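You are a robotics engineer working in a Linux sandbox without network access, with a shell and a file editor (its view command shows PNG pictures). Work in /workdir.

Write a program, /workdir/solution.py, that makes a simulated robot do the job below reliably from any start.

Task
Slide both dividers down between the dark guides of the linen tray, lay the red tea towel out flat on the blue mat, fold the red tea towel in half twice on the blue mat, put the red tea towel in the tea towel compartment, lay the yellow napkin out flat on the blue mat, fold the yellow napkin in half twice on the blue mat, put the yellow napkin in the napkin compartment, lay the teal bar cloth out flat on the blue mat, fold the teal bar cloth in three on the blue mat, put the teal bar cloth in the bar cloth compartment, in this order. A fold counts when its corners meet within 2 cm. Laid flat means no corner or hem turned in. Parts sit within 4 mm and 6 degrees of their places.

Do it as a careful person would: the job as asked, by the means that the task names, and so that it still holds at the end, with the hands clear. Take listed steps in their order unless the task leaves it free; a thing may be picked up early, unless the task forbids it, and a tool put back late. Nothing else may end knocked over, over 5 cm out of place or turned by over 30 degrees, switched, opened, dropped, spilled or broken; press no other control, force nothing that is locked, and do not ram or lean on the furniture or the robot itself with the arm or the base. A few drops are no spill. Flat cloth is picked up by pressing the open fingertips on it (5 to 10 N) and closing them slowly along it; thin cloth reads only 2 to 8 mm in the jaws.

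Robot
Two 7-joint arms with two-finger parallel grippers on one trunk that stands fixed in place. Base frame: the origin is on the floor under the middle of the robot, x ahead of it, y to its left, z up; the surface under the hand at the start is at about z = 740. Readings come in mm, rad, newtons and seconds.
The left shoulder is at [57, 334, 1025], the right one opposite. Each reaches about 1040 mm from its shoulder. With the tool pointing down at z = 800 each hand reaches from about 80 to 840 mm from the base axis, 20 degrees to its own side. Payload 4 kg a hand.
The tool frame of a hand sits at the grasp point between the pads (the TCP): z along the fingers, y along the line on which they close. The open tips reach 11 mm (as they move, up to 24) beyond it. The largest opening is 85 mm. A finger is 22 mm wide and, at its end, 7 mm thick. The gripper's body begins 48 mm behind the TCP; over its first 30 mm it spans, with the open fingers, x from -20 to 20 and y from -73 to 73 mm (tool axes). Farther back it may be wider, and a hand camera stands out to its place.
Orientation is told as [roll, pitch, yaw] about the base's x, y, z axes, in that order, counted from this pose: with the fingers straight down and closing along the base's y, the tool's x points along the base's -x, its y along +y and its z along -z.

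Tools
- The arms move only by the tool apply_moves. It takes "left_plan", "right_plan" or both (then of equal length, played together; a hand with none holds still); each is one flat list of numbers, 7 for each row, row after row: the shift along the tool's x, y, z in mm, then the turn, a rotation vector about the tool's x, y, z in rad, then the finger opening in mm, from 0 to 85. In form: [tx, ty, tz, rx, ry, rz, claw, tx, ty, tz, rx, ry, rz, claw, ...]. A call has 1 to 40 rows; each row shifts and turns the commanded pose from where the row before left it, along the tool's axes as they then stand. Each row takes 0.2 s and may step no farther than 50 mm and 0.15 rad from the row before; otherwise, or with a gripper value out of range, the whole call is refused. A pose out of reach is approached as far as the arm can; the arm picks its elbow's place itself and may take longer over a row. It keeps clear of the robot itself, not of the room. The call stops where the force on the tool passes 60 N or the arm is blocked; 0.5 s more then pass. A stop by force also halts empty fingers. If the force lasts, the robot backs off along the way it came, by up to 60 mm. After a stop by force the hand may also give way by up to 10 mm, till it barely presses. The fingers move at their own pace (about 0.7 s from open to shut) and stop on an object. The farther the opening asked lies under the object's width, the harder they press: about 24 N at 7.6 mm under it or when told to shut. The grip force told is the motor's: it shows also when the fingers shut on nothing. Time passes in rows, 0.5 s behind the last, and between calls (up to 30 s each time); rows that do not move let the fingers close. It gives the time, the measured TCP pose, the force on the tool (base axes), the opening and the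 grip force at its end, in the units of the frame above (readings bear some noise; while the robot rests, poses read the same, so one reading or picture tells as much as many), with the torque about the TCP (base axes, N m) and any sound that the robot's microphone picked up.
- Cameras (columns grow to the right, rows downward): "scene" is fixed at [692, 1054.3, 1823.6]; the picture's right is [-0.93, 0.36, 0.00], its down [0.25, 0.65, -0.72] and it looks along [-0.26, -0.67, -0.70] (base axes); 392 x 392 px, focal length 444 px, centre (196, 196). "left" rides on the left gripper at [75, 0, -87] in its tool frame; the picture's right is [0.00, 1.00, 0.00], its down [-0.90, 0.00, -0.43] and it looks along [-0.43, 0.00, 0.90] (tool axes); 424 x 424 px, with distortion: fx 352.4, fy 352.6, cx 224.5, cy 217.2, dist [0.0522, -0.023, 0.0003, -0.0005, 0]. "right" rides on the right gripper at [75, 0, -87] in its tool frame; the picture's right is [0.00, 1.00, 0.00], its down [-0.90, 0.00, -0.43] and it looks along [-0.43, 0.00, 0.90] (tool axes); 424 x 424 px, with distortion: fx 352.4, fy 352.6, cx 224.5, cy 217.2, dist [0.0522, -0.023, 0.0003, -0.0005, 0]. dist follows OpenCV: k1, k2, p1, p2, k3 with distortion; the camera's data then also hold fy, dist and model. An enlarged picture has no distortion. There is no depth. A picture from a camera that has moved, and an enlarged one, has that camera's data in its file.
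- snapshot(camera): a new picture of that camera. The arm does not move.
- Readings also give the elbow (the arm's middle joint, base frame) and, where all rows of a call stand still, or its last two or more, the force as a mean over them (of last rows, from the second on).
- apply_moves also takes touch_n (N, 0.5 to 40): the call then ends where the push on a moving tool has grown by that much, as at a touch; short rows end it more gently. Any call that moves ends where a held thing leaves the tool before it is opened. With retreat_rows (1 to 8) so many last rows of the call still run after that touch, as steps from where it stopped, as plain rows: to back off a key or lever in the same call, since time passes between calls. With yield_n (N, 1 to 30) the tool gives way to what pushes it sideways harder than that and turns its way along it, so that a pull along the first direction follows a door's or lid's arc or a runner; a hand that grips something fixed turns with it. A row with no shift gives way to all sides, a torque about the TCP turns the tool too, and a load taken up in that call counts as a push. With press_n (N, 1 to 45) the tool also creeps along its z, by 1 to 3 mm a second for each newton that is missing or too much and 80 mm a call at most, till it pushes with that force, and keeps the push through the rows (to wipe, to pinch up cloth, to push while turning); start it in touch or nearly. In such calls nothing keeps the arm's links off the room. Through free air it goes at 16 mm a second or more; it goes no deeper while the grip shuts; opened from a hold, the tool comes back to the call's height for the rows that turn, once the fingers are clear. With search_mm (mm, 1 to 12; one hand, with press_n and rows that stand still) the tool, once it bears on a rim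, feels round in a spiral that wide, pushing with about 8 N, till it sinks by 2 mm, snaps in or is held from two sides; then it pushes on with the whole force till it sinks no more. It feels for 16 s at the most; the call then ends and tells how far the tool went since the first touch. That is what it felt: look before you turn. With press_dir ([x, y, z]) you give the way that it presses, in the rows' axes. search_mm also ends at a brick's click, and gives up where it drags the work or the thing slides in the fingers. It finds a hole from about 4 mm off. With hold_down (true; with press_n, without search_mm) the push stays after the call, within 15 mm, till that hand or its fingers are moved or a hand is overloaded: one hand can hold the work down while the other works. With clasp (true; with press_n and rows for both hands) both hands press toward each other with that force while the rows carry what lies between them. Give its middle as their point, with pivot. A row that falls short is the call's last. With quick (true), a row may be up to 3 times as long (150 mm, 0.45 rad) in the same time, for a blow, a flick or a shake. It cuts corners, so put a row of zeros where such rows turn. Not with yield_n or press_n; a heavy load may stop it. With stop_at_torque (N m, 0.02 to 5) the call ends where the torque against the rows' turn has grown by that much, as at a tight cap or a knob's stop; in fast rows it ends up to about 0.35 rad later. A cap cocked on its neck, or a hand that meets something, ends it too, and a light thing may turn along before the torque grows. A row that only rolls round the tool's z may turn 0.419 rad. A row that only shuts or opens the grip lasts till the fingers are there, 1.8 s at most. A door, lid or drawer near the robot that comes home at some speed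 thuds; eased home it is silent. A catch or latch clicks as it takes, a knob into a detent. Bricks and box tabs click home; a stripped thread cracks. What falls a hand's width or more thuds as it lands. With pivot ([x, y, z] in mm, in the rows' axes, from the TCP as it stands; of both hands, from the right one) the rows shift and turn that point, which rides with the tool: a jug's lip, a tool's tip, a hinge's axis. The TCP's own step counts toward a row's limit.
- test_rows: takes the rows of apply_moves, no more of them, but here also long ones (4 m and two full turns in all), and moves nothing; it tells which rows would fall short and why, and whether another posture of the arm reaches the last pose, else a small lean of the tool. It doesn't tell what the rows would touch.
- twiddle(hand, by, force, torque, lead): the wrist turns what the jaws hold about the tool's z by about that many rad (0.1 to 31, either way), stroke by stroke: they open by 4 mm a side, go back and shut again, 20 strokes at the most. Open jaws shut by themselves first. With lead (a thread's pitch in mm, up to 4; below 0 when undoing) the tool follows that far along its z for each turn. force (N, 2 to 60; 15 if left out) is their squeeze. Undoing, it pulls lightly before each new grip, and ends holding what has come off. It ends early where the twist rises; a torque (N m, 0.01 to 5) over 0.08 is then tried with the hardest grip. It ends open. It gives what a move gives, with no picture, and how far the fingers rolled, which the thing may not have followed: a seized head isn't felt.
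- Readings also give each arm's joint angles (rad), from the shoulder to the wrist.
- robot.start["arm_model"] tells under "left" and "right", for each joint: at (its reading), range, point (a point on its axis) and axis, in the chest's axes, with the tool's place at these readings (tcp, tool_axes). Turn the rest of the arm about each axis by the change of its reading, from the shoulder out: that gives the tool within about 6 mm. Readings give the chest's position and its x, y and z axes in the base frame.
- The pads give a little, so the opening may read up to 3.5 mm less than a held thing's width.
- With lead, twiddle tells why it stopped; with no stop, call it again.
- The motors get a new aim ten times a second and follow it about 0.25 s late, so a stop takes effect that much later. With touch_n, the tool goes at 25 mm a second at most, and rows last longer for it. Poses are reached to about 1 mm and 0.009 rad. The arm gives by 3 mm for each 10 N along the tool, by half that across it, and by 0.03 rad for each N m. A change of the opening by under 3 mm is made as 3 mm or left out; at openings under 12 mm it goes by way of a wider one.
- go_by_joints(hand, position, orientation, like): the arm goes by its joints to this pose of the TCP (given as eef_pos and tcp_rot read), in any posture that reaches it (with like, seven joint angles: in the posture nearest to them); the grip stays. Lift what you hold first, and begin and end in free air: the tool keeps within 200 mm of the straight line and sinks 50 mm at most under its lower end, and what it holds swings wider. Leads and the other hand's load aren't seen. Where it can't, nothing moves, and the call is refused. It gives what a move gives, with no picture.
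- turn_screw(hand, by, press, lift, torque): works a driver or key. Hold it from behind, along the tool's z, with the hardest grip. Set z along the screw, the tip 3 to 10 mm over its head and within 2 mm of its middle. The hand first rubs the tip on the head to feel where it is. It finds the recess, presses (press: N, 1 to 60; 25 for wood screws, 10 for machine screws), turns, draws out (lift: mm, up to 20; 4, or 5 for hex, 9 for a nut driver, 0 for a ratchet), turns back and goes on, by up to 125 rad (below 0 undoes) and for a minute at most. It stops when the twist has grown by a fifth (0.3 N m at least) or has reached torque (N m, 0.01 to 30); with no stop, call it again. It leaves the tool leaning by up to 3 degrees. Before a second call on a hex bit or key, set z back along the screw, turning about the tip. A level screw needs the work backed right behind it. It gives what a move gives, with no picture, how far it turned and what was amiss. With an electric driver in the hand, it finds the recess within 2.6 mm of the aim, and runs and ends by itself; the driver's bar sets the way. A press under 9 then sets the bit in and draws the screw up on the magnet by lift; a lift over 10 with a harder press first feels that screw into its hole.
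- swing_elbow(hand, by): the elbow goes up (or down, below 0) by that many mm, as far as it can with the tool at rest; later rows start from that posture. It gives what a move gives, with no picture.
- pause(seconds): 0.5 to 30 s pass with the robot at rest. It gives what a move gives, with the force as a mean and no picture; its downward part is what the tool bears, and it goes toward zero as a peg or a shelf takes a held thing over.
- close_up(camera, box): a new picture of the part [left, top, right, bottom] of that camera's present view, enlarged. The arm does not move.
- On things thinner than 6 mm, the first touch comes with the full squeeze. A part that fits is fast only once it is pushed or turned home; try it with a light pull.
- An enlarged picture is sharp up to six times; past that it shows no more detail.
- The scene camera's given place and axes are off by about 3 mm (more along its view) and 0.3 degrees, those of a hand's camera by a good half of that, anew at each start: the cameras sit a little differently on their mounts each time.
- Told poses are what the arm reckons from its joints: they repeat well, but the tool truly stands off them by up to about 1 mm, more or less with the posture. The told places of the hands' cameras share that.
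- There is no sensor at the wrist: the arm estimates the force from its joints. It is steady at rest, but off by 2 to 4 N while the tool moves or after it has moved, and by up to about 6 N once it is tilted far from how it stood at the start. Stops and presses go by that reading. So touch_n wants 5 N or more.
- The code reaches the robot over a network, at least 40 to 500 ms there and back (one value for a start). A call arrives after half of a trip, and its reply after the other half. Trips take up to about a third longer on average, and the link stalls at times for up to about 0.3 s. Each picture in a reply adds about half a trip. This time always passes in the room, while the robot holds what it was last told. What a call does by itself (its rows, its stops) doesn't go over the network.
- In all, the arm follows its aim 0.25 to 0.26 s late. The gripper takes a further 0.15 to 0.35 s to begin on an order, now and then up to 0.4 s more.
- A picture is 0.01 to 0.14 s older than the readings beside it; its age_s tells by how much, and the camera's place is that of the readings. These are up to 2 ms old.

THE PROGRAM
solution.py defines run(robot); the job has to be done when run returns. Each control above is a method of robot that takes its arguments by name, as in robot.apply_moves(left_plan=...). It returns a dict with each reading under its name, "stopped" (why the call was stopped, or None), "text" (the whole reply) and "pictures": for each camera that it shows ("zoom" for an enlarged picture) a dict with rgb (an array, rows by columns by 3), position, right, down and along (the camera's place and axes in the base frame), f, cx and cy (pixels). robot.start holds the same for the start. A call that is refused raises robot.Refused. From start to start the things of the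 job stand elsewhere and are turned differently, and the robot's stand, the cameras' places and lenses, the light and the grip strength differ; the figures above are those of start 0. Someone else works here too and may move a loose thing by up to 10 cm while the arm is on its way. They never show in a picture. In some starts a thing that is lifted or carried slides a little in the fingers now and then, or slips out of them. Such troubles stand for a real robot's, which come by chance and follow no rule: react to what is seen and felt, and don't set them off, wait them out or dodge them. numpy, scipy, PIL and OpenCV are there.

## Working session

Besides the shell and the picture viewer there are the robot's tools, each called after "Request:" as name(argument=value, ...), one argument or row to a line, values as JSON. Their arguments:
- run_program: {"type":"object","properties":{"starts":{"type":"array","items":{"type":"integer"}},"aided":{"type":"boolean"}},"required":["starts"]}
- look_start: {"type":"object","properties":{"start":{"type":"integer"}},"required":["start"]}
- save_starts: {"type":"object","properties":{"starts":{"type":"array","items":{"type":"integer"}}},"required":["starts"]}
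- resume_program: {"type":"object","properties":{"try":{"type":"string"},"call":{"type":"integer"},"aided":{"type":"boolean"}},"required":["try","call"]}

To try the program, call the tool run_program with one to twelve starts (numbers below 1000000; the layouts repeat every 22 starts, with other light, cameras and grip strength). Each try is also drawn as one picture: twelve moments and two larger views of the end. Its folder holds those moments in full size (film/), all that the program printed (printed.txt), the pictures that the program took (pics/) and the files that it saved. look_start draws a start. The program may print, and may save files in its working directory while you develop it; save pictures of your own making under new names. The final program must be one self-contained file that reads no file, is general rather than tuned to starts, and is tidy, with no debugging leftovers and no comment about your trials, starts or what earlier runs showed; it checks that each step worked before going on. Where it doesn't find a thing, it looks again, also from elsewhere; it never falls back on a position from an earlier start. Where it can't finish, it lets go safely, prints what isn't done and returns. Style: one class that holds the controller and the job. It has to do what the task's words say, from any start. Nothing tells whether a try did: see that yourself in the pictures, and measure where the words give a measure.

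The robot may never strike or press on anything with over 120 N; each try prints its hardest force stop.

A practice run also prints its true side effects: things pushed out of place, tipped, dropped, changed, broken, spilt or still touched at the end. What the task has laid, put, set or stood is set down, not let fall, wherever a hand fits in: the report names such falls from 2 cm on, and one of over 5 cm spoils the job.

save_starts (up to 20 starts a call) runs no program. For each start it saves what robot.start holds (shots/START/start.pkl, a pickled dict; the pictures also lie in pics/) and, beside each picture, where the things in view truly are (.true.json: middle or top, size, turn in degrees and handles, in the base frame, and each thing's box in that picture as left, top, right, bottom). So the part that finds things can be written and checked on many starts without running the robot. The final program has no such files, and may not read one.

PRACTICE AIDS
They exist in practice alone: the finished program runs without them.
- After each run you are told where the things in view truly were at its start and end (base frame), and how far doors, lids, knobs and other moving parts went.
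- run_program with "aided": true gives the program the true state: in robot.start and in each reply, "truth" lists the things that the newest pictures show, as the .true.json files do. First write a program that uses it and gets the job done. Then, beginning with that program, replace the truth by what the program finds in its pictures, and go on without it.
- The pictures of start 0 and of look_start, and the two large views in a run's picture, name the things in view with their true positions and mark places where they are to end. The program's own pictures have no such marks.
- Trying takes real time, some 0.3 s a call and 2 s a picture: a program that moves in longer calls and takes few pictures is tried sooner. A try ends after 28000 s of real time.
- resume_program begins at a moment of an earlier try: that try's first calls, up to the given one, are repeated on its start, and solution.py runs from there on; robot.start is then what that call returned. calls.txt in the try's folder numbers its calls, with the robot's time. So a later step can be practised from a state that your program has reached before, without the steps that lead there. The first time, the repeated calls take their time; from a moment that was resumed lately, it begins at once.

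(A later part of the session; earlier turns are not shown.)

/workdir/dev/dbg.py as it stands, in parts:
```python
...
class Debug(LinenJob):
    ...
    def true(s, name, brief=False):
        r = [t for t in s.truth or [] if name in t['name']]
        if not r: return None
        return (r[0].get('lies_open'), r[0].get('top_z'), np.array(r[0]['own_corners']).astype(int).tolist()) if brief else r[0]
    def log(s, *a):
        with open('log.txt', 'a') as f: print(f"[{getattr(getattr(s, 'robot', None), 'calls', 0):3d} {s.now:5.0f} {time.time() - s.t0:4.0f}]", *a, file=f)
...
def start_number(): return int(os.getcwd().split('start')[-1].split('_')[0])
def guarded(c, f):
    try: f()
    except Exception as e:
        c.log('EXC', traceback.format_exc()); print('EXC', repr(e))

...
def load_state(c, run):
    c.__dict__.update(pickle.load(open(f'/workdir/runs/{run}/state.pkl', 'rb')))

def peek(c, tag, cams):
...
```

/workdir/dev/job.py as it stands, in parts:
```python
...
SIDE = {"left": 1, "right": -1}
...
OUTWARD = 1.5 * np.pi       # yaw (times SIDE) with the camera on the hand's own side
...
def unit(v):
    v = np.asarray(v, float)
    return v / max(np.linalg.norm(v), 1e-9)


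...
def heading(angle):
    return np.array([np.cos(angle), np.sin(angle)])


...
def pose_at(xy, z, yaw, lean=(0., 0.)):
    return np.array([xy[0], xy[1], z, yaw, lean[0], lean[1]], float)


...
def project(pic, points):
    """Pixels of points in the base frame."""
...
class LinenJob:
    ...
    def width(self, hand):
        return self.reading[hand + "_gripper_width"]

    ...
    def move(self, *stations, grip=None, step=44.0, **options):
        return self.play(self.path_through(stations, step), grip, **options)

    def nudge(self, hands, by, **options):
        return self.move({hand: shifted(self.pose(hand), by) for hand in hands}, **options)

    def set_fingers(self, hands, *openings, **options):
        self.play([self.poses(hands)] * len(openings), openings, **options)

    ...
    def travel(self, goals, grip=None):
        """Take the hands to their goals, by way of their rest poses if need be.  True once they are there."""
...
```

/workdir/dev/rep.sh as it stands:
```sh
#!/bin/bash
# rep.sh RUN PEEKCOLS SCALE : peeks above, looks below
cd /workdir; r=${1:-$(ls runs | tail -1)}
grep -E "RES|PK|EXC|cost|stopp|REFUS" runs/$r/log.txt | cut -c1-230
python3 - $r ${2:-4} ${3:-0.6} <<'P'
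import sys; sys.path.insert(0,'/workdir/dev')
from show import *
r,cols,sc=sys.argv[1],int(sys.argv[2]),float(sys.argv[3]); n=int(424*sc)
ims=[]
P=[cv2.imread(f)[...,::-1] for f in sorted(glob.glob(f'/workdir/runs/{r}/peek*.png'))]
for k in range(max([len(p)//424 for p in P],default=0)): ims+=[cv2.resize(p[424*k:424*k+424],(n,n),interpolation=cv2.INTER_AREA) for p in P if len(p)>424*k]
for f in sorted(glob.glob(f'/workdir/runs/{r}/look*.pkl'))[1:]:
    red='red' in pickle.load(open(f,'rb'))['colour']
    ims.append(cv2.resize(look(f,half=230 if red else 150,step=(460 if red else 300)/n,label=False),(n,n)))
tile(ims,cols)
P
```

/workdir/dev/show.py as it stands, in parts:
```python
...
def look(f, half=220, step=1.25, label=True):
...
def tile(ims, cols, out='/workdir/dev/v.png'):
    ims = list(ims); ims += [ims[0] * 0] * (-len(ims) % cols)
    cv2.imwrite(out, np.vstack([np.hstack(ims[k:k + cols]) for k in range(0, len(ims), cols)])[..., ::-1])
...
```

```bash
cd /workdir; for n in 0 2 4 6 8 10 1 3 5 7 9 11; do echo "== $n looks $(ls runs/022_start$n/look*.pkl | wc -l)"; grep -E "RES|EXC|REFUS|cost inf" runs/022_start$n/log.txt | cut -c1-150 | sed 's/RES //' ; done
```

```text
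== 0 looks 6
[ 74   162  372] flat [[319, 205, 743], [588, 217, 743], [622, -192, 748], [349, -205, 743]] top 753.0 pairs 499.0
[ 79   175  390] w 8.7 2.3
[ 86   186  417] 1 [[277, -73, 749], [550, -84, 751], [567, -83, 750], [293, -80, 745]] top 753.0 pairs [18. 17. 17. 18.]
[ 91   203  452] w 3.4 11.0
[ 98   215  487] 2 [[475, -92, 743], [464, -96, 754], [468, -100, 761], [431, -95, 751]] top 771.0 pairs 45.0
[104   235  533] w 4.2
[112   249  580] put [[634, -341, 749], [616, -343, 759], [623, -310, 749], [637, -352, 749]] top 796.0 pairs 44.0
== 2 looks 16
[237   656 1473] EXC Traceback (most recent call last):
== 4 looks 9
[112   324  764] flat [[571, -311, 744], [298, -307, 744], [300, 94, 748], [560, 98, 744]] top 757.0 pairs 487.0
[117   340  789] w 2.5 8.4
[124   354  823] 1 [[556, 87, 745], [282, 65, 754], [291, 73, 767], [558, 84, 750]] top 768.0 pairs [ 6. 18. 18.  6.]
[129   377  880] w 4.0 4.0
[136   398  939] 2 [[462, 103, 755], [467, 95, 743], [445, 107, 744], [459, 102, 761]] top 765.0 pairs 25.0
[145   421  957] w 48.4
[153   435  970] put [[462, 103, 755], [467, 95, 743], [445, 107, 744], [459, 102, 761]] top 765.0 pairs 25.0
== 6 looks 5
[ 62   146  318] flat [[561, 406, 744], [289, 412, 749], [282, 0, 743], [552, 4, 757]] top 757.0 pairs 493.0
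[ 67   162  347] w 2.8 2.4
[ 74   177  383] 1 [[572, 48, 751], [297, 40, 746], [289, 44, 744], [559, 54, 760]] top 765.0 pairs [17.  9.  9. 17.]
[ 79   194  427] w 4.8 4.0
[ 86   208  473] 2 [[503, 6, 750], [485, -3, 744], [472, -6, 743], [484, 5, 762]] top 769.0 pairs 34.0
[ 92   224  504] w 3.2
[100   244  566] put [[611, -126, 753], [637, -121, 749], [653, -128, 749], [623, -125, 763]] top 795.0 pairs 42.0
== 8 looks 4
[ 47   110  203] flat [[318, 161, 744], [576, 169, 747], [592, -243, 743], [318, -236, 743]] top 754.0 pairs 488.0
[ 52   123  231] w 2.6 2.3
[ 59   135  276] 1 [[287, 79, 756], [554, 74, 743], [564, 44, 743], [297, 58, 753]] top 763.0 pairs [23. 32. 32. 23.]
[ 65   157  340] w 4.0
[ 72   170  371] 2 [[429, -29, 743], [470, 53, 744], [487, 24, 743], [456, 8, 747]] top 784.0 pairs 92.0
[ 78   186  402] w 9.2
[ 86   200  449] put [[596, -504, 751], [597, -508, 761], [589, -480, 760], [607, -480, 758]] top 793.0 pairs 30.0
== 10 looks 12
[150   386  798] flat [[341, 66, 749], [605, 58, 743], [592, -354, 744], [328, -328, 748]] top 759.0 pairs 489.0
[155   402  822] w 3.2 2.4
[162   416  858] 1 [[331, 31, 751], [602, 30, 743], [613, 18, 743], [338, 20, 744]] top 762.0 pairs [15. 16. 16. 15.]
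[168   437  893] w 3.2
[175   450  927] 2 [[469, -52, 743], [525, -42, 748], [513, -31, 743], [526, -55, 746]] top 768.0 pairs 57.0
[181   468  959] w 3.6
[189   486 1012] put [[748, -565, 749], [683, -656, 749], [695, -672, 749], [682, -631, 749]] top 797.0 pairs 119.0
== 1 looks 6
[ 72   195  424] flat [[350, -134, 755], [342, 138, 743], [605, 149, 743], [619, -119, 743]] top 755.0 pairs 381.0
[ 77   208  444] w 8.6 2.0
[ 84   220  475] 1 [[339, -41, 756], [338, -38, 754], [607, -51, 751], [606, -45, 749]] top 756.0 pairs [4. 4. 6. 6.]
[ 89   232  496] w 0.0 0.0
[ 96   242  510] 2 [[346, -41, 755], [345, -39, 753], [600, -52, 751], [599, -45, 749]] top 760.0 pairs 255.0
[102   263  560] w 4.7
[110   281  633] put [[741, -399, 759], [739, -407, 757], [492, -414, 760], [477, -403, 753]] top 765.0 pairs 264.0
== 3 looks 15
[180   473  995] flat [[567, -146, 752], [565, 115, 743], [292, 105, 750], [328, -153, 753]] top 755.0 pairs 372.0
[185   488 1019] w 2.0 2.0
[192   500 1045] 1 [[568, -42, 750], [558, -29, 747], [284, -29, 743], [314, -55, 749]] top 765.0 pairs [17. 17. 40. 40.]
[197   520 1099] w 2.3 2.3
[204   531 1135] 2 [[458, -65, 749], [465, -29, 744], [468, -35, 743], [378, -42, 742]] top 767.0 pairs 90.0
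[210   554 1186] w 2.7
[218   569 1233] put [[428, -447, 755], [425, -502, 752], [424, -476, 749], [513, -470, 749]] top 792.0 pairs 94.0
== 5 looks 18
[217   524 1044] flat [[293, 110, 743], [305, -151, 743], [563, -151, 759], [554, 112, 743]] top 759.0 pairs 376.0
[222   537 1065] w 9.9 2.5
[229   548 1096] 1 [[275, -36, 757], [295, -39, 748], [555, -41, 755], [546, -56, 750]] top 766.0 pairs [22. 22. 18. 18.]
[234   560 1121] w 0.0 1.6
[241   576 1165] 2 [[457, -142, 756], [450, -129, 754], [473, -144, 761], [553, -115, 749]] top 771.0 pairs 104.0
[247   597 1211] w 2.8
[255   610 1254] put [[477, -484, 756], [503, -466, 758], [468, -470, 757], [430, -561, 755]] top 776.0 pairs 120.0
== 7 looks 7
[ 83   198  436] flat [[607, 143, 748], [345, 134, 744], [346, -136, 743], [605, -122, 743]] top 756.0 pairs 382.0
[ 88   213  466] w 2.4 2.4
[ 95   224  497] 1 [[610, -34, 748], [340, -39, 751], [329, -42, 745], [595, -44, 745]] top 763.0 pairs [18. 13. 13. 18.]
[100   233  514] w 0.0 0.0
[107   249  535] 2 [[609, -34, 748], [343, -35, 749], [330, -41, 745], [593, -44, 745]] top 760.0 pairs 279.0
[113   269  572] w 2.4
[122   285  629] put [[569, -426, 749], [735, -404, 754], [756, -395, 749], [490, -420, 750]] top 794.0 pairs 267.0
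== 9 looks 15
[182   433  861] flat [[293, 145, 743], [558, 141, 743], [560, -132, 743], [310, -123, 763]] top 763.0 pairs 385.0
[187   446  885] w 2.0 2.0
[194   456  911] 1 [[290, 26, 743], [560, 41, 746], [564, 40, 747], [314, 12, 742]] top 766.0 pairs [28.  4.  4. 28.]
[200   478  959] w 3.6
[207   491  993] 2 [[470, 78, 752], [471, 74, 760], [478, 74, 763], [466, 59, 754]] top 769.0 pairs 21.0
[213   509 1050] w 2.4
[221   527 1117] put [[435, -483, 754], [461, -485, 752], [462, -499, 753], [445, -477, 757]] top 773.0 pairs 31.0
== 11 looks 14
[173   428  844] flat [[567, 119, 743], [307, 115, 746], [320, -154, 756], [576, -124, 761]] top 761.0 pairs 368.0
[178   443  866] w 2.3 2.3
[185   454  894] 1 [[556, 43, 743], [291, 46, 753], [285, 36, 743], [555, 35, 743]] top 763.0 pairs [ 8. 15. 15.  8.]
[191   477  941] w 2.8
[198   490  974] 2 [[474, 71, 743], [477, 51, 746], [493, 44, 748], [479, 63, 743]] top 770.0 pairs 33.0
[204   511 1017] w 3.9
[212   526 1072] put [[448, -465, 751], [465, -467, 749], [436, -457, 749], [449, -464, 749]] top 783.0 pairs 31.0
```

```bash
cd /workdir; sed -n '/RES flat/,/RES 2/p' runs/022_start1/log.txt | cut -c1-230 | grep -v "^\[.*\] *[TQ] " | head -50; echo; sed -n '/RES 2/,/RES w/p' runs/022_start4/log.txt | cut -c1-260
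```

```text
[ 72   195  424] RES flat [[350, -134, 755], [342, 138, 743], [605, 149, 743], [619, -119, 743]] top 755.0 pairs 381.0
[ 72   195  424] cost 0.15428462680556407 {left: [599.46  11.86 742.     3.18   0.     0.  ], right: [355.33   1.73 742.    -3.1    0.     0.  ]} {left: [596.41  65.87 752.     3.14   0.     0.4 ], right: [353.08  66.21 752.    -3
[ 72   195  424] > pinch {left: [599.46  11.86 742.     3.18   0.     0.  ], right: [355.33   1.73 742.    -3.1    0.     0.  ]} 56
[ 73   199  427]     . apply 13  l[600  13 827] w56.6 F[-0.5  1.1 -0.2] r[354   2 827] w56.2 F[ 0.3 -0.3 -0.8]
[ 74   201  429]     . apply 1  l[600  12 794] w56.6 F[ 0.5  0.6 -1. ] r[355   2 793] w56.2 F[ 0.8 -1.   0.4]
[ 75   202  430]     . apply 5 {'touch_n': 7} l[599  12 768] w56.6 F[ 0.2 -0.2  1.1] r[356   2 769] w56.2 F[ 0.8  0.4 -1. ]
[ 76   207  440]     . apply 13 {'press_n': 10} l[602  12 767] w8.6 F[-1.3  1.7 11.5] r[357   3 767] w2.0 F[ 1.2 -1.7 11.8]
[ 77   208  444]     . apply 1  l[599  13 789] w8.6 F[-0.5  1.3  0.1] r[356   2 792] w2.0 F[ 1.3 -0.3  0.7]
[ 77   208  444] < pinch True
[ 77   208  444] RES w 8.6 2.0
[ 78   209  450]     . apply 6  l[596 -92 913] w8.6 F[0.2 0.7 0.4] r[354 -92 914] w2.0 F[ 1.8 -0.5 -0.7]
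[ 79   213  463]     . apply 9  l[598  75 774] w8.6 F[-0.1  0.9 -0.8] r[353  76 774] w2.0 F[0.1 0.5 0.9]
[ 80   215  468]     . apply 1  l[597  75 774] w24.6 F[-0.1  0.9 -0.8] r[353  76 774] w24.2 F[0.5 0.6 0.3]
[ 81   216  471]     . apply 2  l[597  76 834] w24.6 F[-0.4  0.7  0. ] r[353  76 835] w24.2 F[-0.2 -1.1  0.7]
[ 81   216  471] > look_at_mat yellow
[ 82   220  474]     . apply 17  l[ 490   91 1097] w85.0 F[-0.2 -0.1  1.3] r[ 491 -170 1096] w85.0 F[-0.1 -0.6 -0.2]
[ 84   220  475] RES 1 [[339, -41, 756], [338, -38, 754], [607, -51, 751], [606, -45, 749]] top 756.0 pairs [4. 4. 6. 6.]
[ 84   220  475] cost 0.1450995334188395 {left: [477.21  72.83 742.     4.64   0.     0.07], right: [469.84 -33.25 742.    -4.78  -0.    -0.07]} {left: [361.56  52.76 752.     4.71  -0.4    0.07], right: [361.41 -52.57 752.    -4.
[ 84   220  475] > pinch {left: [477.21  72.83 742.     4.64   0.     0.07], right: [469.84 -33.25 742.    -4.78  -0.    -0.07]} 70
[ 85   224  478]     . apply 8  l[476  74 824] w70.6 F[ 0.5 -0.1  0.8] r[468 -35 823] w69.8 F[ 0.   0.9 -0.9]
[ 86   224  479]     . apply 1  l[477  74 791] w70.6 F[-0.4  1.2  0.6] r[470 -35 791] w69.8 F[ 0.9  0.7 -1.7]
[ 87   227  482]     . apply 6 {'touch_n': 7} l[478  74 766] w70.6 F[-0.4  0.2  1. ] r[470 -35 766] w69.8 F[1.8 0.3 0.2]
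[ 88   230  492]     . apply 16 {'press_n': 10} l[480  72 764] w52.6 F[0.3 0.7 3.1] r[472 -33 765] w55.0 F[1.  0.4 0. ] stopped in row 7 (right hand): the held thing left the tool; the commanded pose is now the measured one
[ 89   232  496]     . apply 1  l[479  73 794] w0.0 F[ 0.3  0.4 -0.4] r[472 -33 794] w0.0 F[-1.   0.1 -1.6]
[ 89   232  496] < pinch False
[ 89   232  496] RES w 0.0 0.0
[ 90   234  498]     . apply 6  l[514  54 907] w0.0 F[-0.9  0.2 -0.1] r[514 -54 908] w0.0 F[ 1.5 -0.3  0.4]
[ 91   236  501]     . apply 9  l[352  54 774] w0.0 F[ 0.2 -0.6  0.3] r[352 -54 774] w0.0 F[ 1.2  1.2 -2.8]
[ 92   238  504]     . apply 1  l[352  54 774] w24.2 F[ 0.1 -0.4  0.2] r[352 -54 774] w24.2 F[ 1.5  1.5 -2.5]
[ 93   239  506]     . apply 2  l[351  54 835] w24.2 F[ 1.2 -0.6  0.1] r[352 -54 834] w24.2 F[ 0.6  0.  -2.1]
[ 93   239  506] > look_at_mat yellow
[ 94   242  508]     . apply 8  l[ 489   89 1097] w85.0 F[ 0.1 -0.8  1.2] r[ 489 -171 1097] w85.0 F[ 0.9 -0.2  0.3]
[ 96   242  510] RES 2 [[346, -41, 755], [345, -39, 753], [600, -52, 751], [599, -45, 749]] top 760.0 pairs 255.0

[136   398  939] RES 2 [[462, 103, 755], [467, 95, 743], [445, 107, 744], [459, 102, 761]] top 765.0 pairs 25.0
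[136   398  939] cost 0.1561666764474472 {right: [344.94  -0.19 742.    -4.69   0.     0.  ]} {right: [ 713.79 -509.34  756.     -1.57    0.      0.  ]}
[137   402  942]     . apply 9  l[ 401  399 1066] w85.2 F[0.3 1.9 0.7] r[ 440 -220 1095] w85.2 F[ 0.2 -1.  -1.3] stops so far: 2
[137   402  942] > pinch {right: [344.94  -0.19 742.    -4.69   0.     0.  ]} 48
[138   405  944]     . apply 9  l[ 401  399 1066] w48.0 F[-0.3  0.3  2.4] r[363 -38 902] w48.4 F[-2.2 -2.9 -1.6] right hand out of reach, approached as far as the arm can: row 7 (row 7: joint 1 at its end (1 is at the shoulder); short by 16.0 mm and 0.0 rad) s
[139   406  945]     . apply 2  l[ 401  399 1066] w48.0 F[-0.2  0.3  2.4] r[363 -38 902] w48.4 F[-2.4 -2.1 -2.1] right hand out of reach, approached as far as the arm can: row 1 (row 1: joint 1 at its end (1 is at the shoulder); short by 41.0 mm and 0.0 rad) s
[140   408  947]     . apply 1  l[ 400  400 1086] w48.0 F[-0.9  0.9  1.8] r[363 -38 921] w48.4 F[-1.  -2.7 -0.3] stops so far: 2
[141   410  948]     . apply 3  l[ 400  520 1086] w48.0 F[-0.7  1.4  2.2] stops so far: 2
[142   412  949]     . apply 3  r[ 362 -158  921] w48.4 F[-2.5 -1.7 -1.4] stops so far: 2
[143   415  952]     . apply 9  l[ 401  401 1065] w48.0 F[-0.3 -0.8  1.9] r[ 401 -488 1067] w48.4 F[-2.1  0.5 -1.6] stops so far: 2
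[144   420  956]     . apply 14  l[ 401  401 1066] w48.0 F[-1.6  0.3  1.1] r[351 -48 880] w48.4 F[-0.3  0.1  0.6] right hand out of reach, approached as far as the arm can: row 12 (row 12: joint 1 at its end (1 is at the shoulder); short by 9.0 mm and 0.0 rad)
[145   421  957]     . apply 2  l[ 401  401 1066] w48.0 F[-1.5  0.4  1. ] r[352 -45 878] w48.4 F[-1.2 -0.1 -0.5] right hand out of reach, approached as far as the arm can: row 1 (row 1: joint 1 at its end (1 is at the shoulder); short by 33.0 mm and 0.0 rad) s
[145   421  957] < pinch False
[145   421  957] RES w 48.4
```

```bash
cd /workdir; python3 - <<'P'
import sys; sys.path.insert(0,'/workdir/dev')
from show import *
ims=[]
for n in (0,4,6,8,10,1,3,5,7,9,11):
    fs=sorted(glob.glob(f'runs/022_start{n}/look*.pkl'))[-3:]
    for f in fs: ims.append(cv2.resize(look(f,half=230 if n%2==0 else 170,step=1.0,label=False),(260,260),interpolation=cv2.INTER_AREA))
tile(ims,6)
P
```

```text
(no output)
```

View /workdir/dev/v.png

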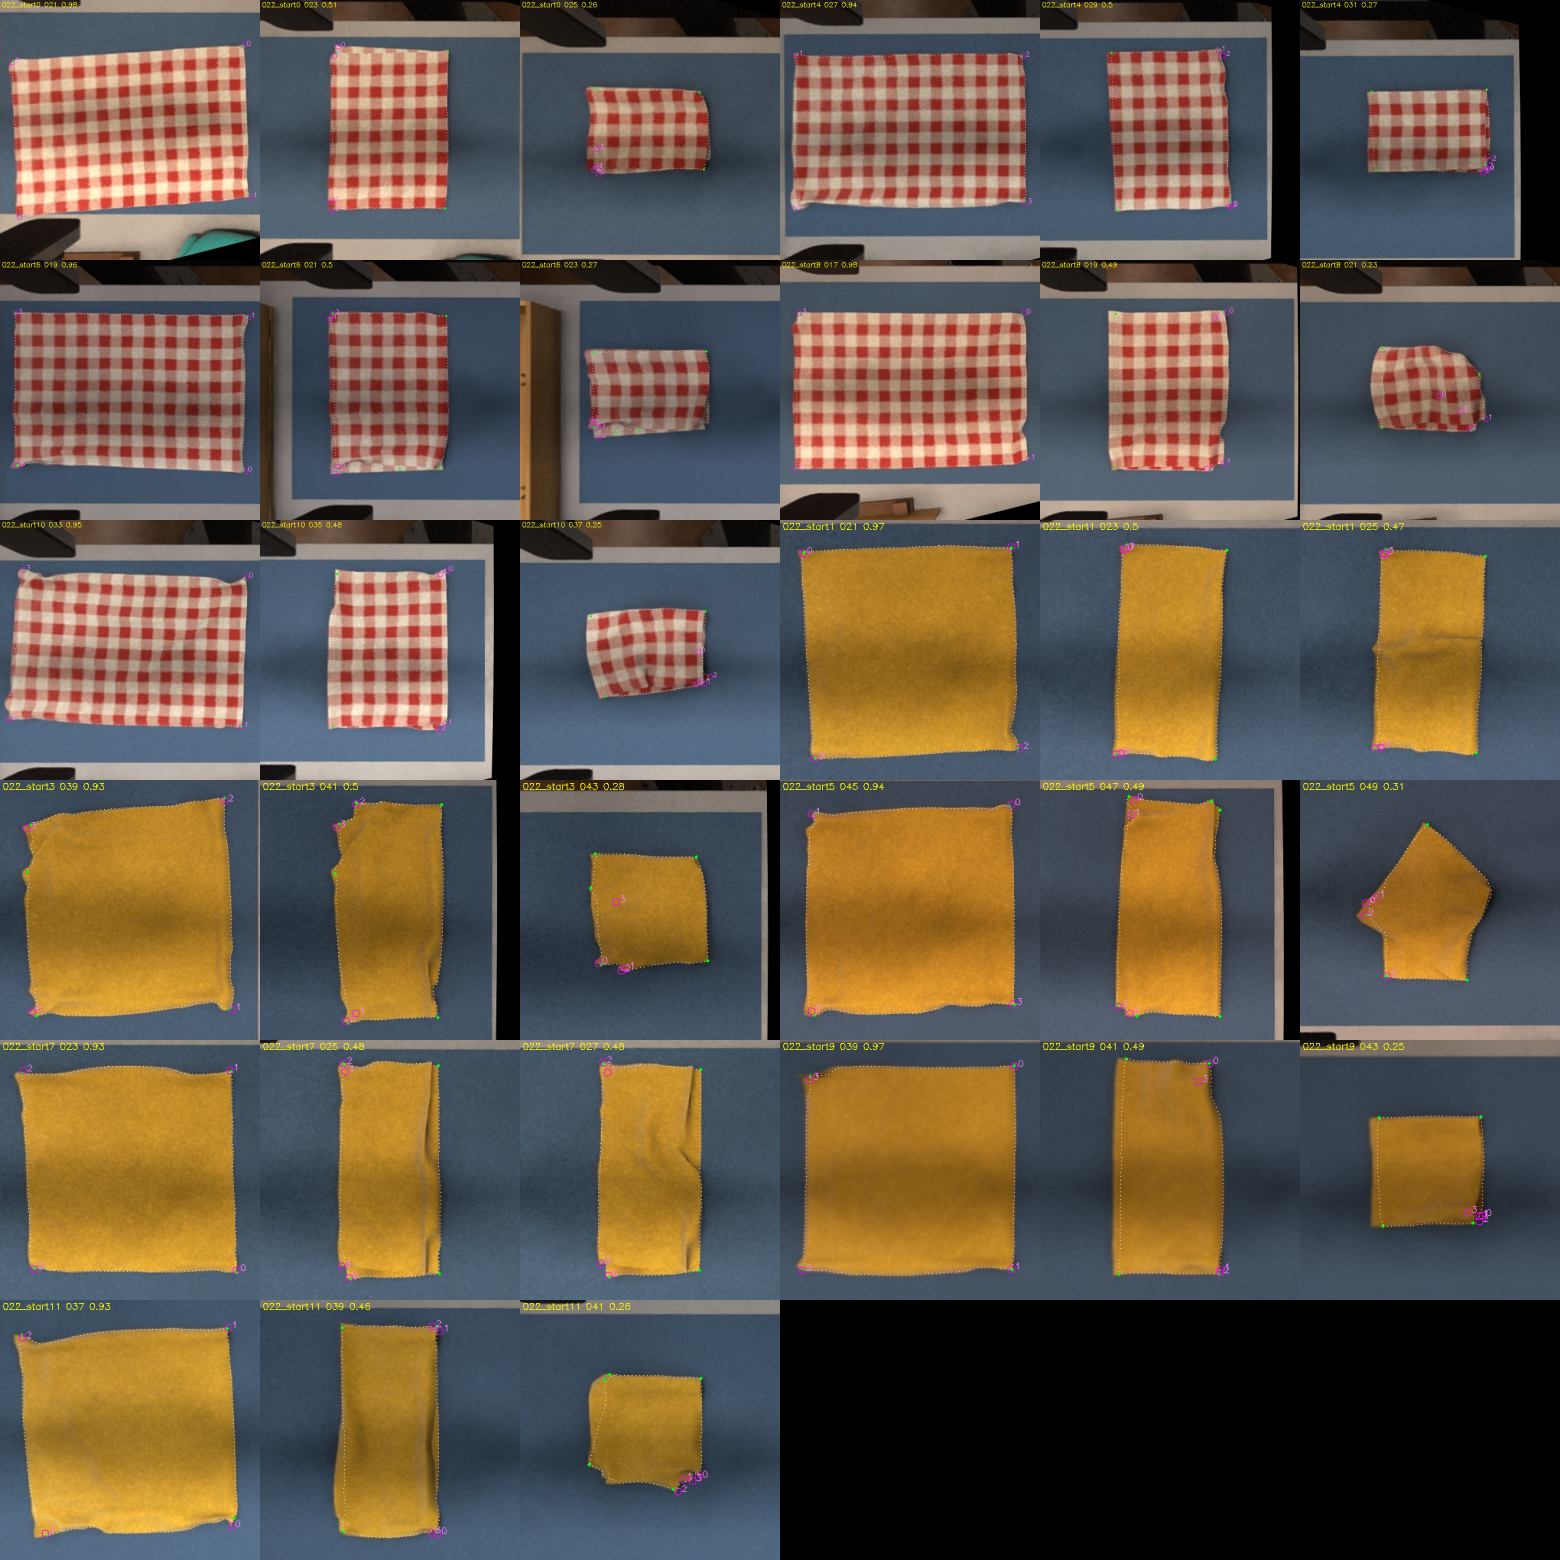

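```bash
cd /workdir; python3 - <<'P'
import sys; sys.path.insert(0,'/workdir/dev')
from show import *
ims=[]
for n in (3,5,9,11,2,10):
    fs=sorted(glob.glob(f'runs/022_start{n}/look*.pkl'))
    fs=(fs if n==2 else fs[:-2])[:16]
    row=[cv2.resize(look(f,half=230 if n%2==0 else 190,step=2.0,label=False),(190,190),interpolation=cv2.INTER_AREA) for f in fs]
    ims+=row+[row[0]*0]*(-len(row)%8)
tile(ims,8)
P
```

```text
(no output)
```

View /workdir/dev/v.png

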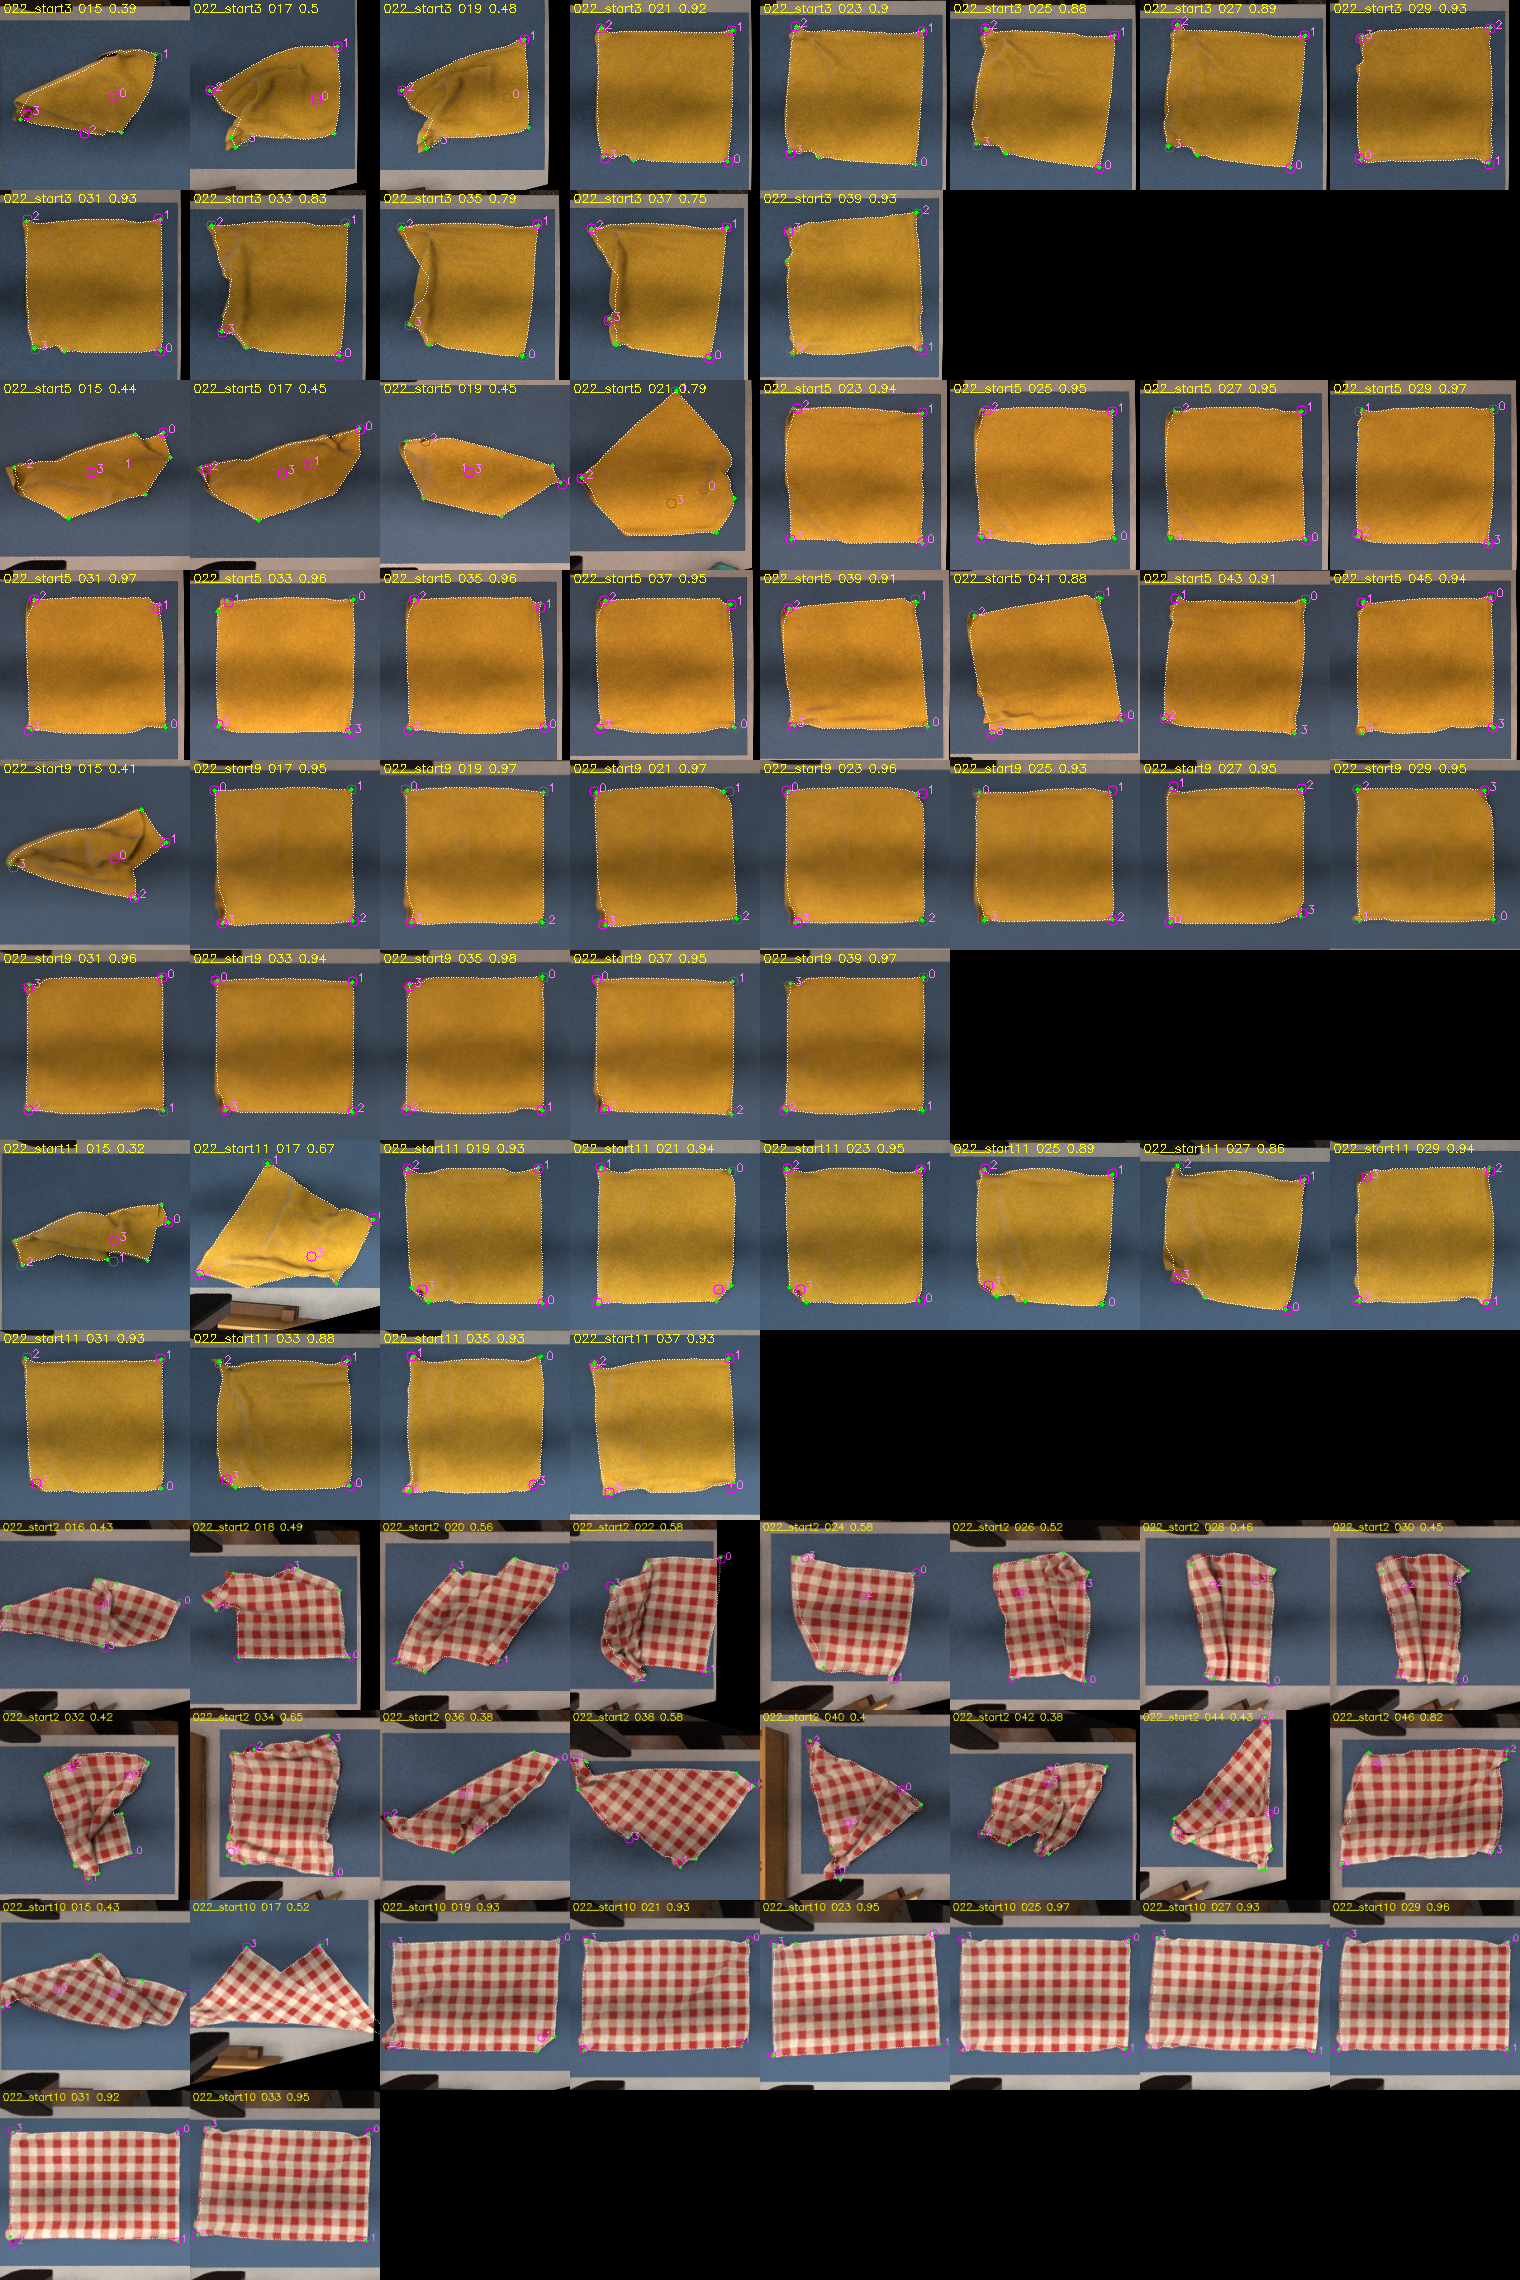

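```bash
cd /workdir
grep -nE " T " runs/022_start9/log.txt | head -4 | cut -c1-200; grep -nE " T " runs/022_start8/log.txt | head -4 | cut -c1-200; sed -n 1,3p runs/022_start9/calls.txt; grep -n "snapshot" runs/022_start9/calls.txt | sed -n 14,22p; ls runs/022_start9 | head -5; grep -c "left the tool" runs/022*/log.txt; grep -h "< pinch" runs/022*/log.txt | awk '{print $NF}' | sort | uniq -c
```

```text
30:[ 35    78  106]   T (0.41, 790.0, [[447, 23, 743], [415, 126, 743], [525, 64, 743], [464, -178, 752]])
47:[ 47   109  180]   T (0.95, 761.0, [[301, -157, 743], [300, 116, 743], [564, 122, 743], [567, -142, 756]])
64:[ 59   139  253]   T (0.97, 757.0, [[290, -137, 743], [295, 139, 743], [558, 139, 743], [557, -128, 756]])
85:[ 74   169  336]   T (0.97, 757.0, [[299, -131, 743], [299, 139, 749], [554, 155, 743], [565, -112, 757]])
30:[ 35    68  103]   T (0.58, 772.0, [[336, 124, 743], [569, 187, 747], [457, -55, 744], [447, -268, 743]])
47:[ 47   110  203]   T (0.98, 754.0, [[318, 161, 744], [576, 169, 747], [592, -243, 743], [318, -236, 743]])
69:[ 59   135  276]   T (0.49, 763.0, [[287, 79, 756], [554, 74, 743], [564, 44, 743], [297, 58, 753]])
87:[ 72   170  371]   T (0.23, 784.0, [[429, -29, 743], [470, 53, 744], [487, 24, 743], [456, 8, 747]])
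1 12.6 s go_by_joints
2 24.6 s go_by_joints
3 24.7 s snapshot
34:34 78.6 s snapshot
35:35 78.8 s snapshot
46:46 108.8 s snapshot
47:47 109.0 s snapshot
58:58 139.1 s snapshot
59:59 139.3 s snapshot
73:73 169.2 s snapshot
74:74 169.4 s snapshot
85:85 197.0 s snapshot
calls.txt
film
film.png
log.txt
look015.pkl
runs/022_start0/log.txt:1
runs/022_start1/log.txt:1
runs/022_start10/log.txt:0
runs/022_start11/log.txt:0
runs/022_start2/log.txt:0
runs/022_start3/log.txt:0
runs/022_start4/log.txt:0
runs/022_start5/log.txt:3
runs/022_start6/log.txt:0
runs/022_start7/log.txt:1
runs/022_start8/log.txt:0
runs/022_start9/log.txt:1
      7 False
    132 True
```

```bash
cd /workdir; cat >> dev/dbg.py <<'E'

def zoom(c, hand, P, tag, half=55, yaw=None, lean=0.5):
    """Close look at point P from a slant."""
    import cv2
    yaw = SIDE[hand] * OUTWARD if yaw is None else yaw
    cam = -heading(yaw)
    pose = pose_at(np.asarray(P[:2]) + cam * 75, c.level + 45, yaw, lean * cam)
    c.travel({hand: pose}, 85)
    r = c.robot.snapshot(camera=hand); pic = r['pictures'][hand]
    u = project(pic, np.array([P[0], P[1], c.level + 5.]))
    s = half * pic['f'] / np.linalg.norm(pic['position'] - [P[0], P[1], c.level])
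    M = np.array([[2 * s / 424, 0, u[0] - s], [0, 2 * s / 424, u[1] - s]])
    im = cv2.warpAffine(pic['rgb'], M, (424, 424), flags=cv2.WARP_INVERSE_MAP | cv2.INTER_CUBIC)
    c.npeek = getattr(c, 'npeek', 0) + 1
    im = np.clip(im * 1.3, 0, 255).astype(np.uint8); cv2.putText(im, tag, (5, 25), 0, .9, (255, 255, 255), 2)
    cv2.imwrite(f'peek{c.npeek:02d}.png', im[..., ::-1])
def corners(c, colour, cam='scene'):
    c.robot.snapshot(camera=cam); return np.array(c.true(colour)['own_corners'])
E
cat > solution.py <<'E'
import sys; sys.path.insert(0, '/workdir/dev')
from dbg import *
def run(robot):
    n = start_number(); c = Debug(robot); load_state(c, f'022_start{n}'); colour = 'yellow'
    def see(h, k, tag):
        P = corners(c, colour)[k]; zoom(c, h, P - 15 * np.sign(P - np.r_[c.mat, 0]), tag); c.log('RES', tag, c.true(colour, True))
    def go():
        R = -OUTWARD
        see('right', 3, 'start')
        P = corners(c, colour)[3][:2]; inn = unit(c.mat - P)
        for F, d in ((40, 22), (40, 8)):
            c.travel({'right': pose_at(P + d * inn, c.level + 35, R)}, 0); c.move({'right': pose_at(P + d * inn, c.level + 3, R)}, step=8)
            c.set_fingers(['right'], *[0] * 25, press_n=F); c.nudge(['right'], [0, 0, 40])
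            see('right', 3, f'press {F} {d}')
        h = 'left'
        see(h, 2, 'c2')
        for close in (5, 0):
            P = corners(c, colour)[2][:2]; S = P + [-15, -14]
            c.travel({h: pose_at(S, c.level + 30, np.pi)}, 30); c.move({h: pose_at(S, c.level + 3, np.pi)}, step=8)
            c.set_fingers([h], 30, 30, 30, 30, close, press_n=9); c.nudge([h], [0, 0, 25]); c.log('RES w', c.width(h), c.reading[h + '_grasp_force'], corners(c, colour)[2])
            peek(c, f'held {close}', [h])
            c.nudge([h], [0, 0, -22]); c.set_fingers([h], close, close, 30, press_n=6); c.nudge([h], [0, 0, 40])
            see(h, 2, f'after {close}')
    guarded(c, go)
E
```

```text
(no output)
```

Request:
resume_program(
  try="022_start9",
  call=47,
  aided=true,
)

```text
start 9: the program ran to its end; ended at 179 s after 47 calls; force stops 0; side effects: none; picture: runs/023_start9/film.png
truly, at the start (base frame, mm): bamboo divider middle [666.0, -57.0, 766.0], turned -90.0 degrees; bamboo divider middle [716.0, -57.0, 766.0], turned -90.0 degrees; red tea towel middle [699.0, 417.0, 757.0], its own corners [[768.0, 482.0, 741.0], [818.0, 433.0, 756.0], [770.0, 337.0, 741.0], [578.0, 388.0, 747.0]], 23% lying open; blue mat top [440.0, 10.0, 742.0], turned -90.0 degrees; tea towel compartment top [676.0, -410.0, 748.0], turned -90.0 degrees; yellow napkin middle [418.0, 394.0, 755.0], its own corners [[353.0, 459.0, 741.0], [391.0, 345.0, 742.0], [505.0, 291.0, 741.0], [457.0, 522.0, 741.0]], 38% lying open; napkin compartment top [495.0, -410.0, 748.0], turned -90.0 degrees; teal bar cloth middle [738.0, 157.0, 761.0], its own corners [[797.0, 169.0, 753.0], [738.0, 80.0, 747.0], [804.0, 144.0, 747.0], [667.0, 253.0, 744.0]], 26%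 lying open; bar cloth compartment top [344.0, -410.0, 748.0], turned -90.0 degrees; divider rest middle [691.0, -57.0, 750.0], turned -90.0 degrees; bamboo linen tray middle [525.0, -410.0, 764.0], turned -90.0 degrees
truly, at the end (base frame, mm): bamboo divider middle [666.0, -57.0, 766.0], turned -90.0 degrees; bamboo divider middle [716.0, -57.0, 766.0], turned -90.0 degrees; red tea towel middle [699.0, 417.0, 757.0], its own corners [[768.0, 482.0, 741.0], [818.0, 433.0, 756.0], [770.0, 337.0, 741.0], [578.0, 388.0, 747.0]], 23% lying open; blue mat top [440.0, 10.0, 742.0], turned -90.0 degrees; tea towel compartment top [676.0, -410.0, 748.0], turned -90.0 degrees; yellow napkin middle [472.0, -31.0, 743.0], its own corners [[349.0, -181.0, 743.0], [327.0, 91.0, 743.0], [597.0, 110.0, 743.0], [621.0, -148.0, 756.0]], 96% lying open; teal bar cloth middle [738.0, 157.0, 761.0], its own corners [[797.0, 169.0, 753.0], [738.0, 80.0, 747.0], [804.0, 144.0, 747.0], [667.0, 253.0, 744.0]], 26% lying open; bar cloth compartment top [344.0, -410.0, 748.0], turned -90.0 degrees; bamboo linen tray middle [525.0, -410.0, 764.0], turned -90.0 degrees; divider rest middle [691.0, -57.0, 750.0], turned -90.0 degrees
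```

```bash
cd /workdir; dev/rep.sh "" 4 0.8
```

```text
[  3   112    3] RES start (0.95, 761.0, [[301, -157, 743], [300, 116, 743], [564, 122, 743], [567, -142, 756]])
[ 11   124   23] RES press 40 22 (0.97, 756.0, [[336, -185, 743], [327, 88, 743], [589, 102, 743], [608, -164, 755]])
[ 18   137   39] RES press 40 8 (0.97, 756.0, [[338, -187, 743], [327, 88, 743], [589, 104, 743], [612, -162, 756]])
[ 21   140   42] RES c2 (0.97, 756.0, [[338, -187, 743], [327, 88, 743], [589, 104, 743], [612, -162, 756]])
[ 27   149   54] RES w 5.2 0.1 [596.  92. 761.]
[ 34   158   64] RES after 5 (0.97, 756.0, [[344, -183, 743], [327, 90, 743], [596, 106, 743], [617, -152, 756]])
[ 40   171   82] RES w 2.0 12.1 [596.  92. 761.]
[ 47   179   93] RES after 0 (0.96, 756.0, [[349, -181, 743], [327, 91, 743], [597, 110, 743], [621, -148, 756]])
```

View /workdir/dev/v.png

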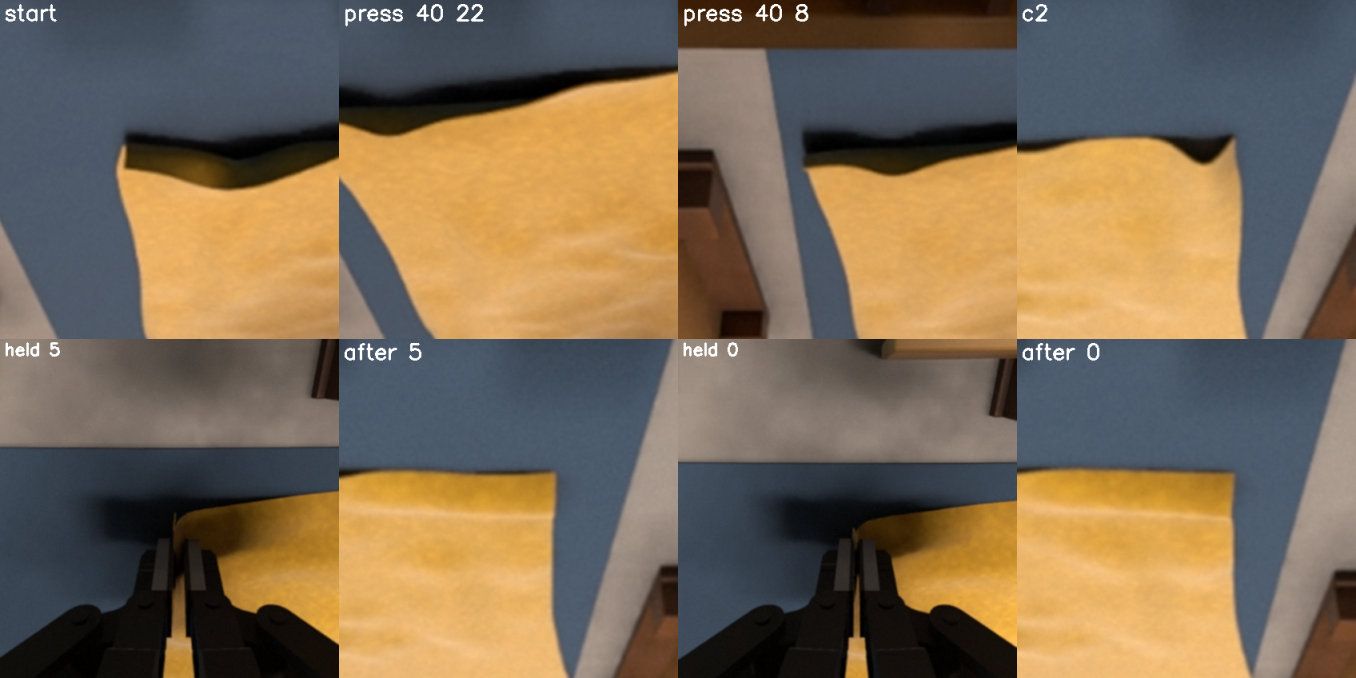

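```bash
cd /workdir
python3 - <<'P'
import sys; sys.path.insert(0,'/workdir/dev')
from show import *
ims=[]
for k in (1,2,3):
  for n in (0,6,8,9,11):
    ims.append(cv2.resize(cv2.imread(f'runs/022_start{n}/peek{k:02d}.png')[...,::-1],(310,310),interpolation=cv2.INTER_AREA))
tile(ims,5)
P
grep -h PK runs/022_start{0,6,8,9,11}/log.txt | cut -c17-140
```

```text
 PK hang (0.09, 967.0, [[576, -363, 797], [550, -356, 826], [529, -352, 827], [572, -370, 810]]) 48.3 4.2
 PK end (0.18, 794.0, [[637, -345, 749], [622, -347, 763], [623, -317, 750], [640, -356, 749]]) 48.3 4.2
 PK view (0.19, 796.0, [[634, -341, 749], [616, -343, 759], [623, -310, 749], [637, -352, 749]]) 85.1 85.1
 PK hang (0.11, 961.0, [[567, -152, 806], [597, -164, 808], [604, -168, 802], [549, -135, 831]]) 48.4 3.2
 PK end (0.2, 784.0, [[617, -129, 752], [643, -123, 749], [658, -131, 749], [635, -122, 762]]) 48.4 3.2
 PK view (0.21, 795.0, [[611, -126, 753], [637, -121, 749], [653, -128, 749], [623, -125, 763]]) 85.2 85.2
 PK hang (0.1, 963.0, [[534, -509, 811], [498, -520, 842], [503, -494, 824], [514, -490, 833]]) 48.5 4.3
 PK end (0.16, 793.0, [[602, -502, 754], [603, -500, 769], [594, -478, 759], [613, -479, 757]]) 48.5 4.3
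 PK view (0.18, 793.0, [[596, -504, 751], [597, -508, 761], [589, -480, 760], [607, -480, 758]]) 85.1 85.1
 PK hang (0.1, 962.0, [[377, -476, 813], [338, -487, 871], [342, -488, 861], [359, -475, 844]]) 48.0 2.4
 PK end (0.23, 787.0, [[436, -483, 754], [464, -482, 754], [465, -499, 756], [447, -478, 757]]) 48.0 2.4
 PK view (0.27, 773.0, [[435, -483, 754], [461, -485, 752], [462, -499, 753], [445, -477, 757]]) 85.2 84.8
 PK hang (0.08, 965.0, [[438, -466, 846], [448, -464, 841], [440, -460, 826], [444, -463, 843]]) 48.3 3.9
 PK end (0.2, 788.0, [[447, -465, 751], [466, -467, 749], [436, -457, 749], [449, -464, 749]]) 48.3 3.9
 PK view (0.23, 783.0, [[448, -465, 751], [465, -467, 749], [436, -457, 749], [449, -464, 749]]) 85.1 85.1
```

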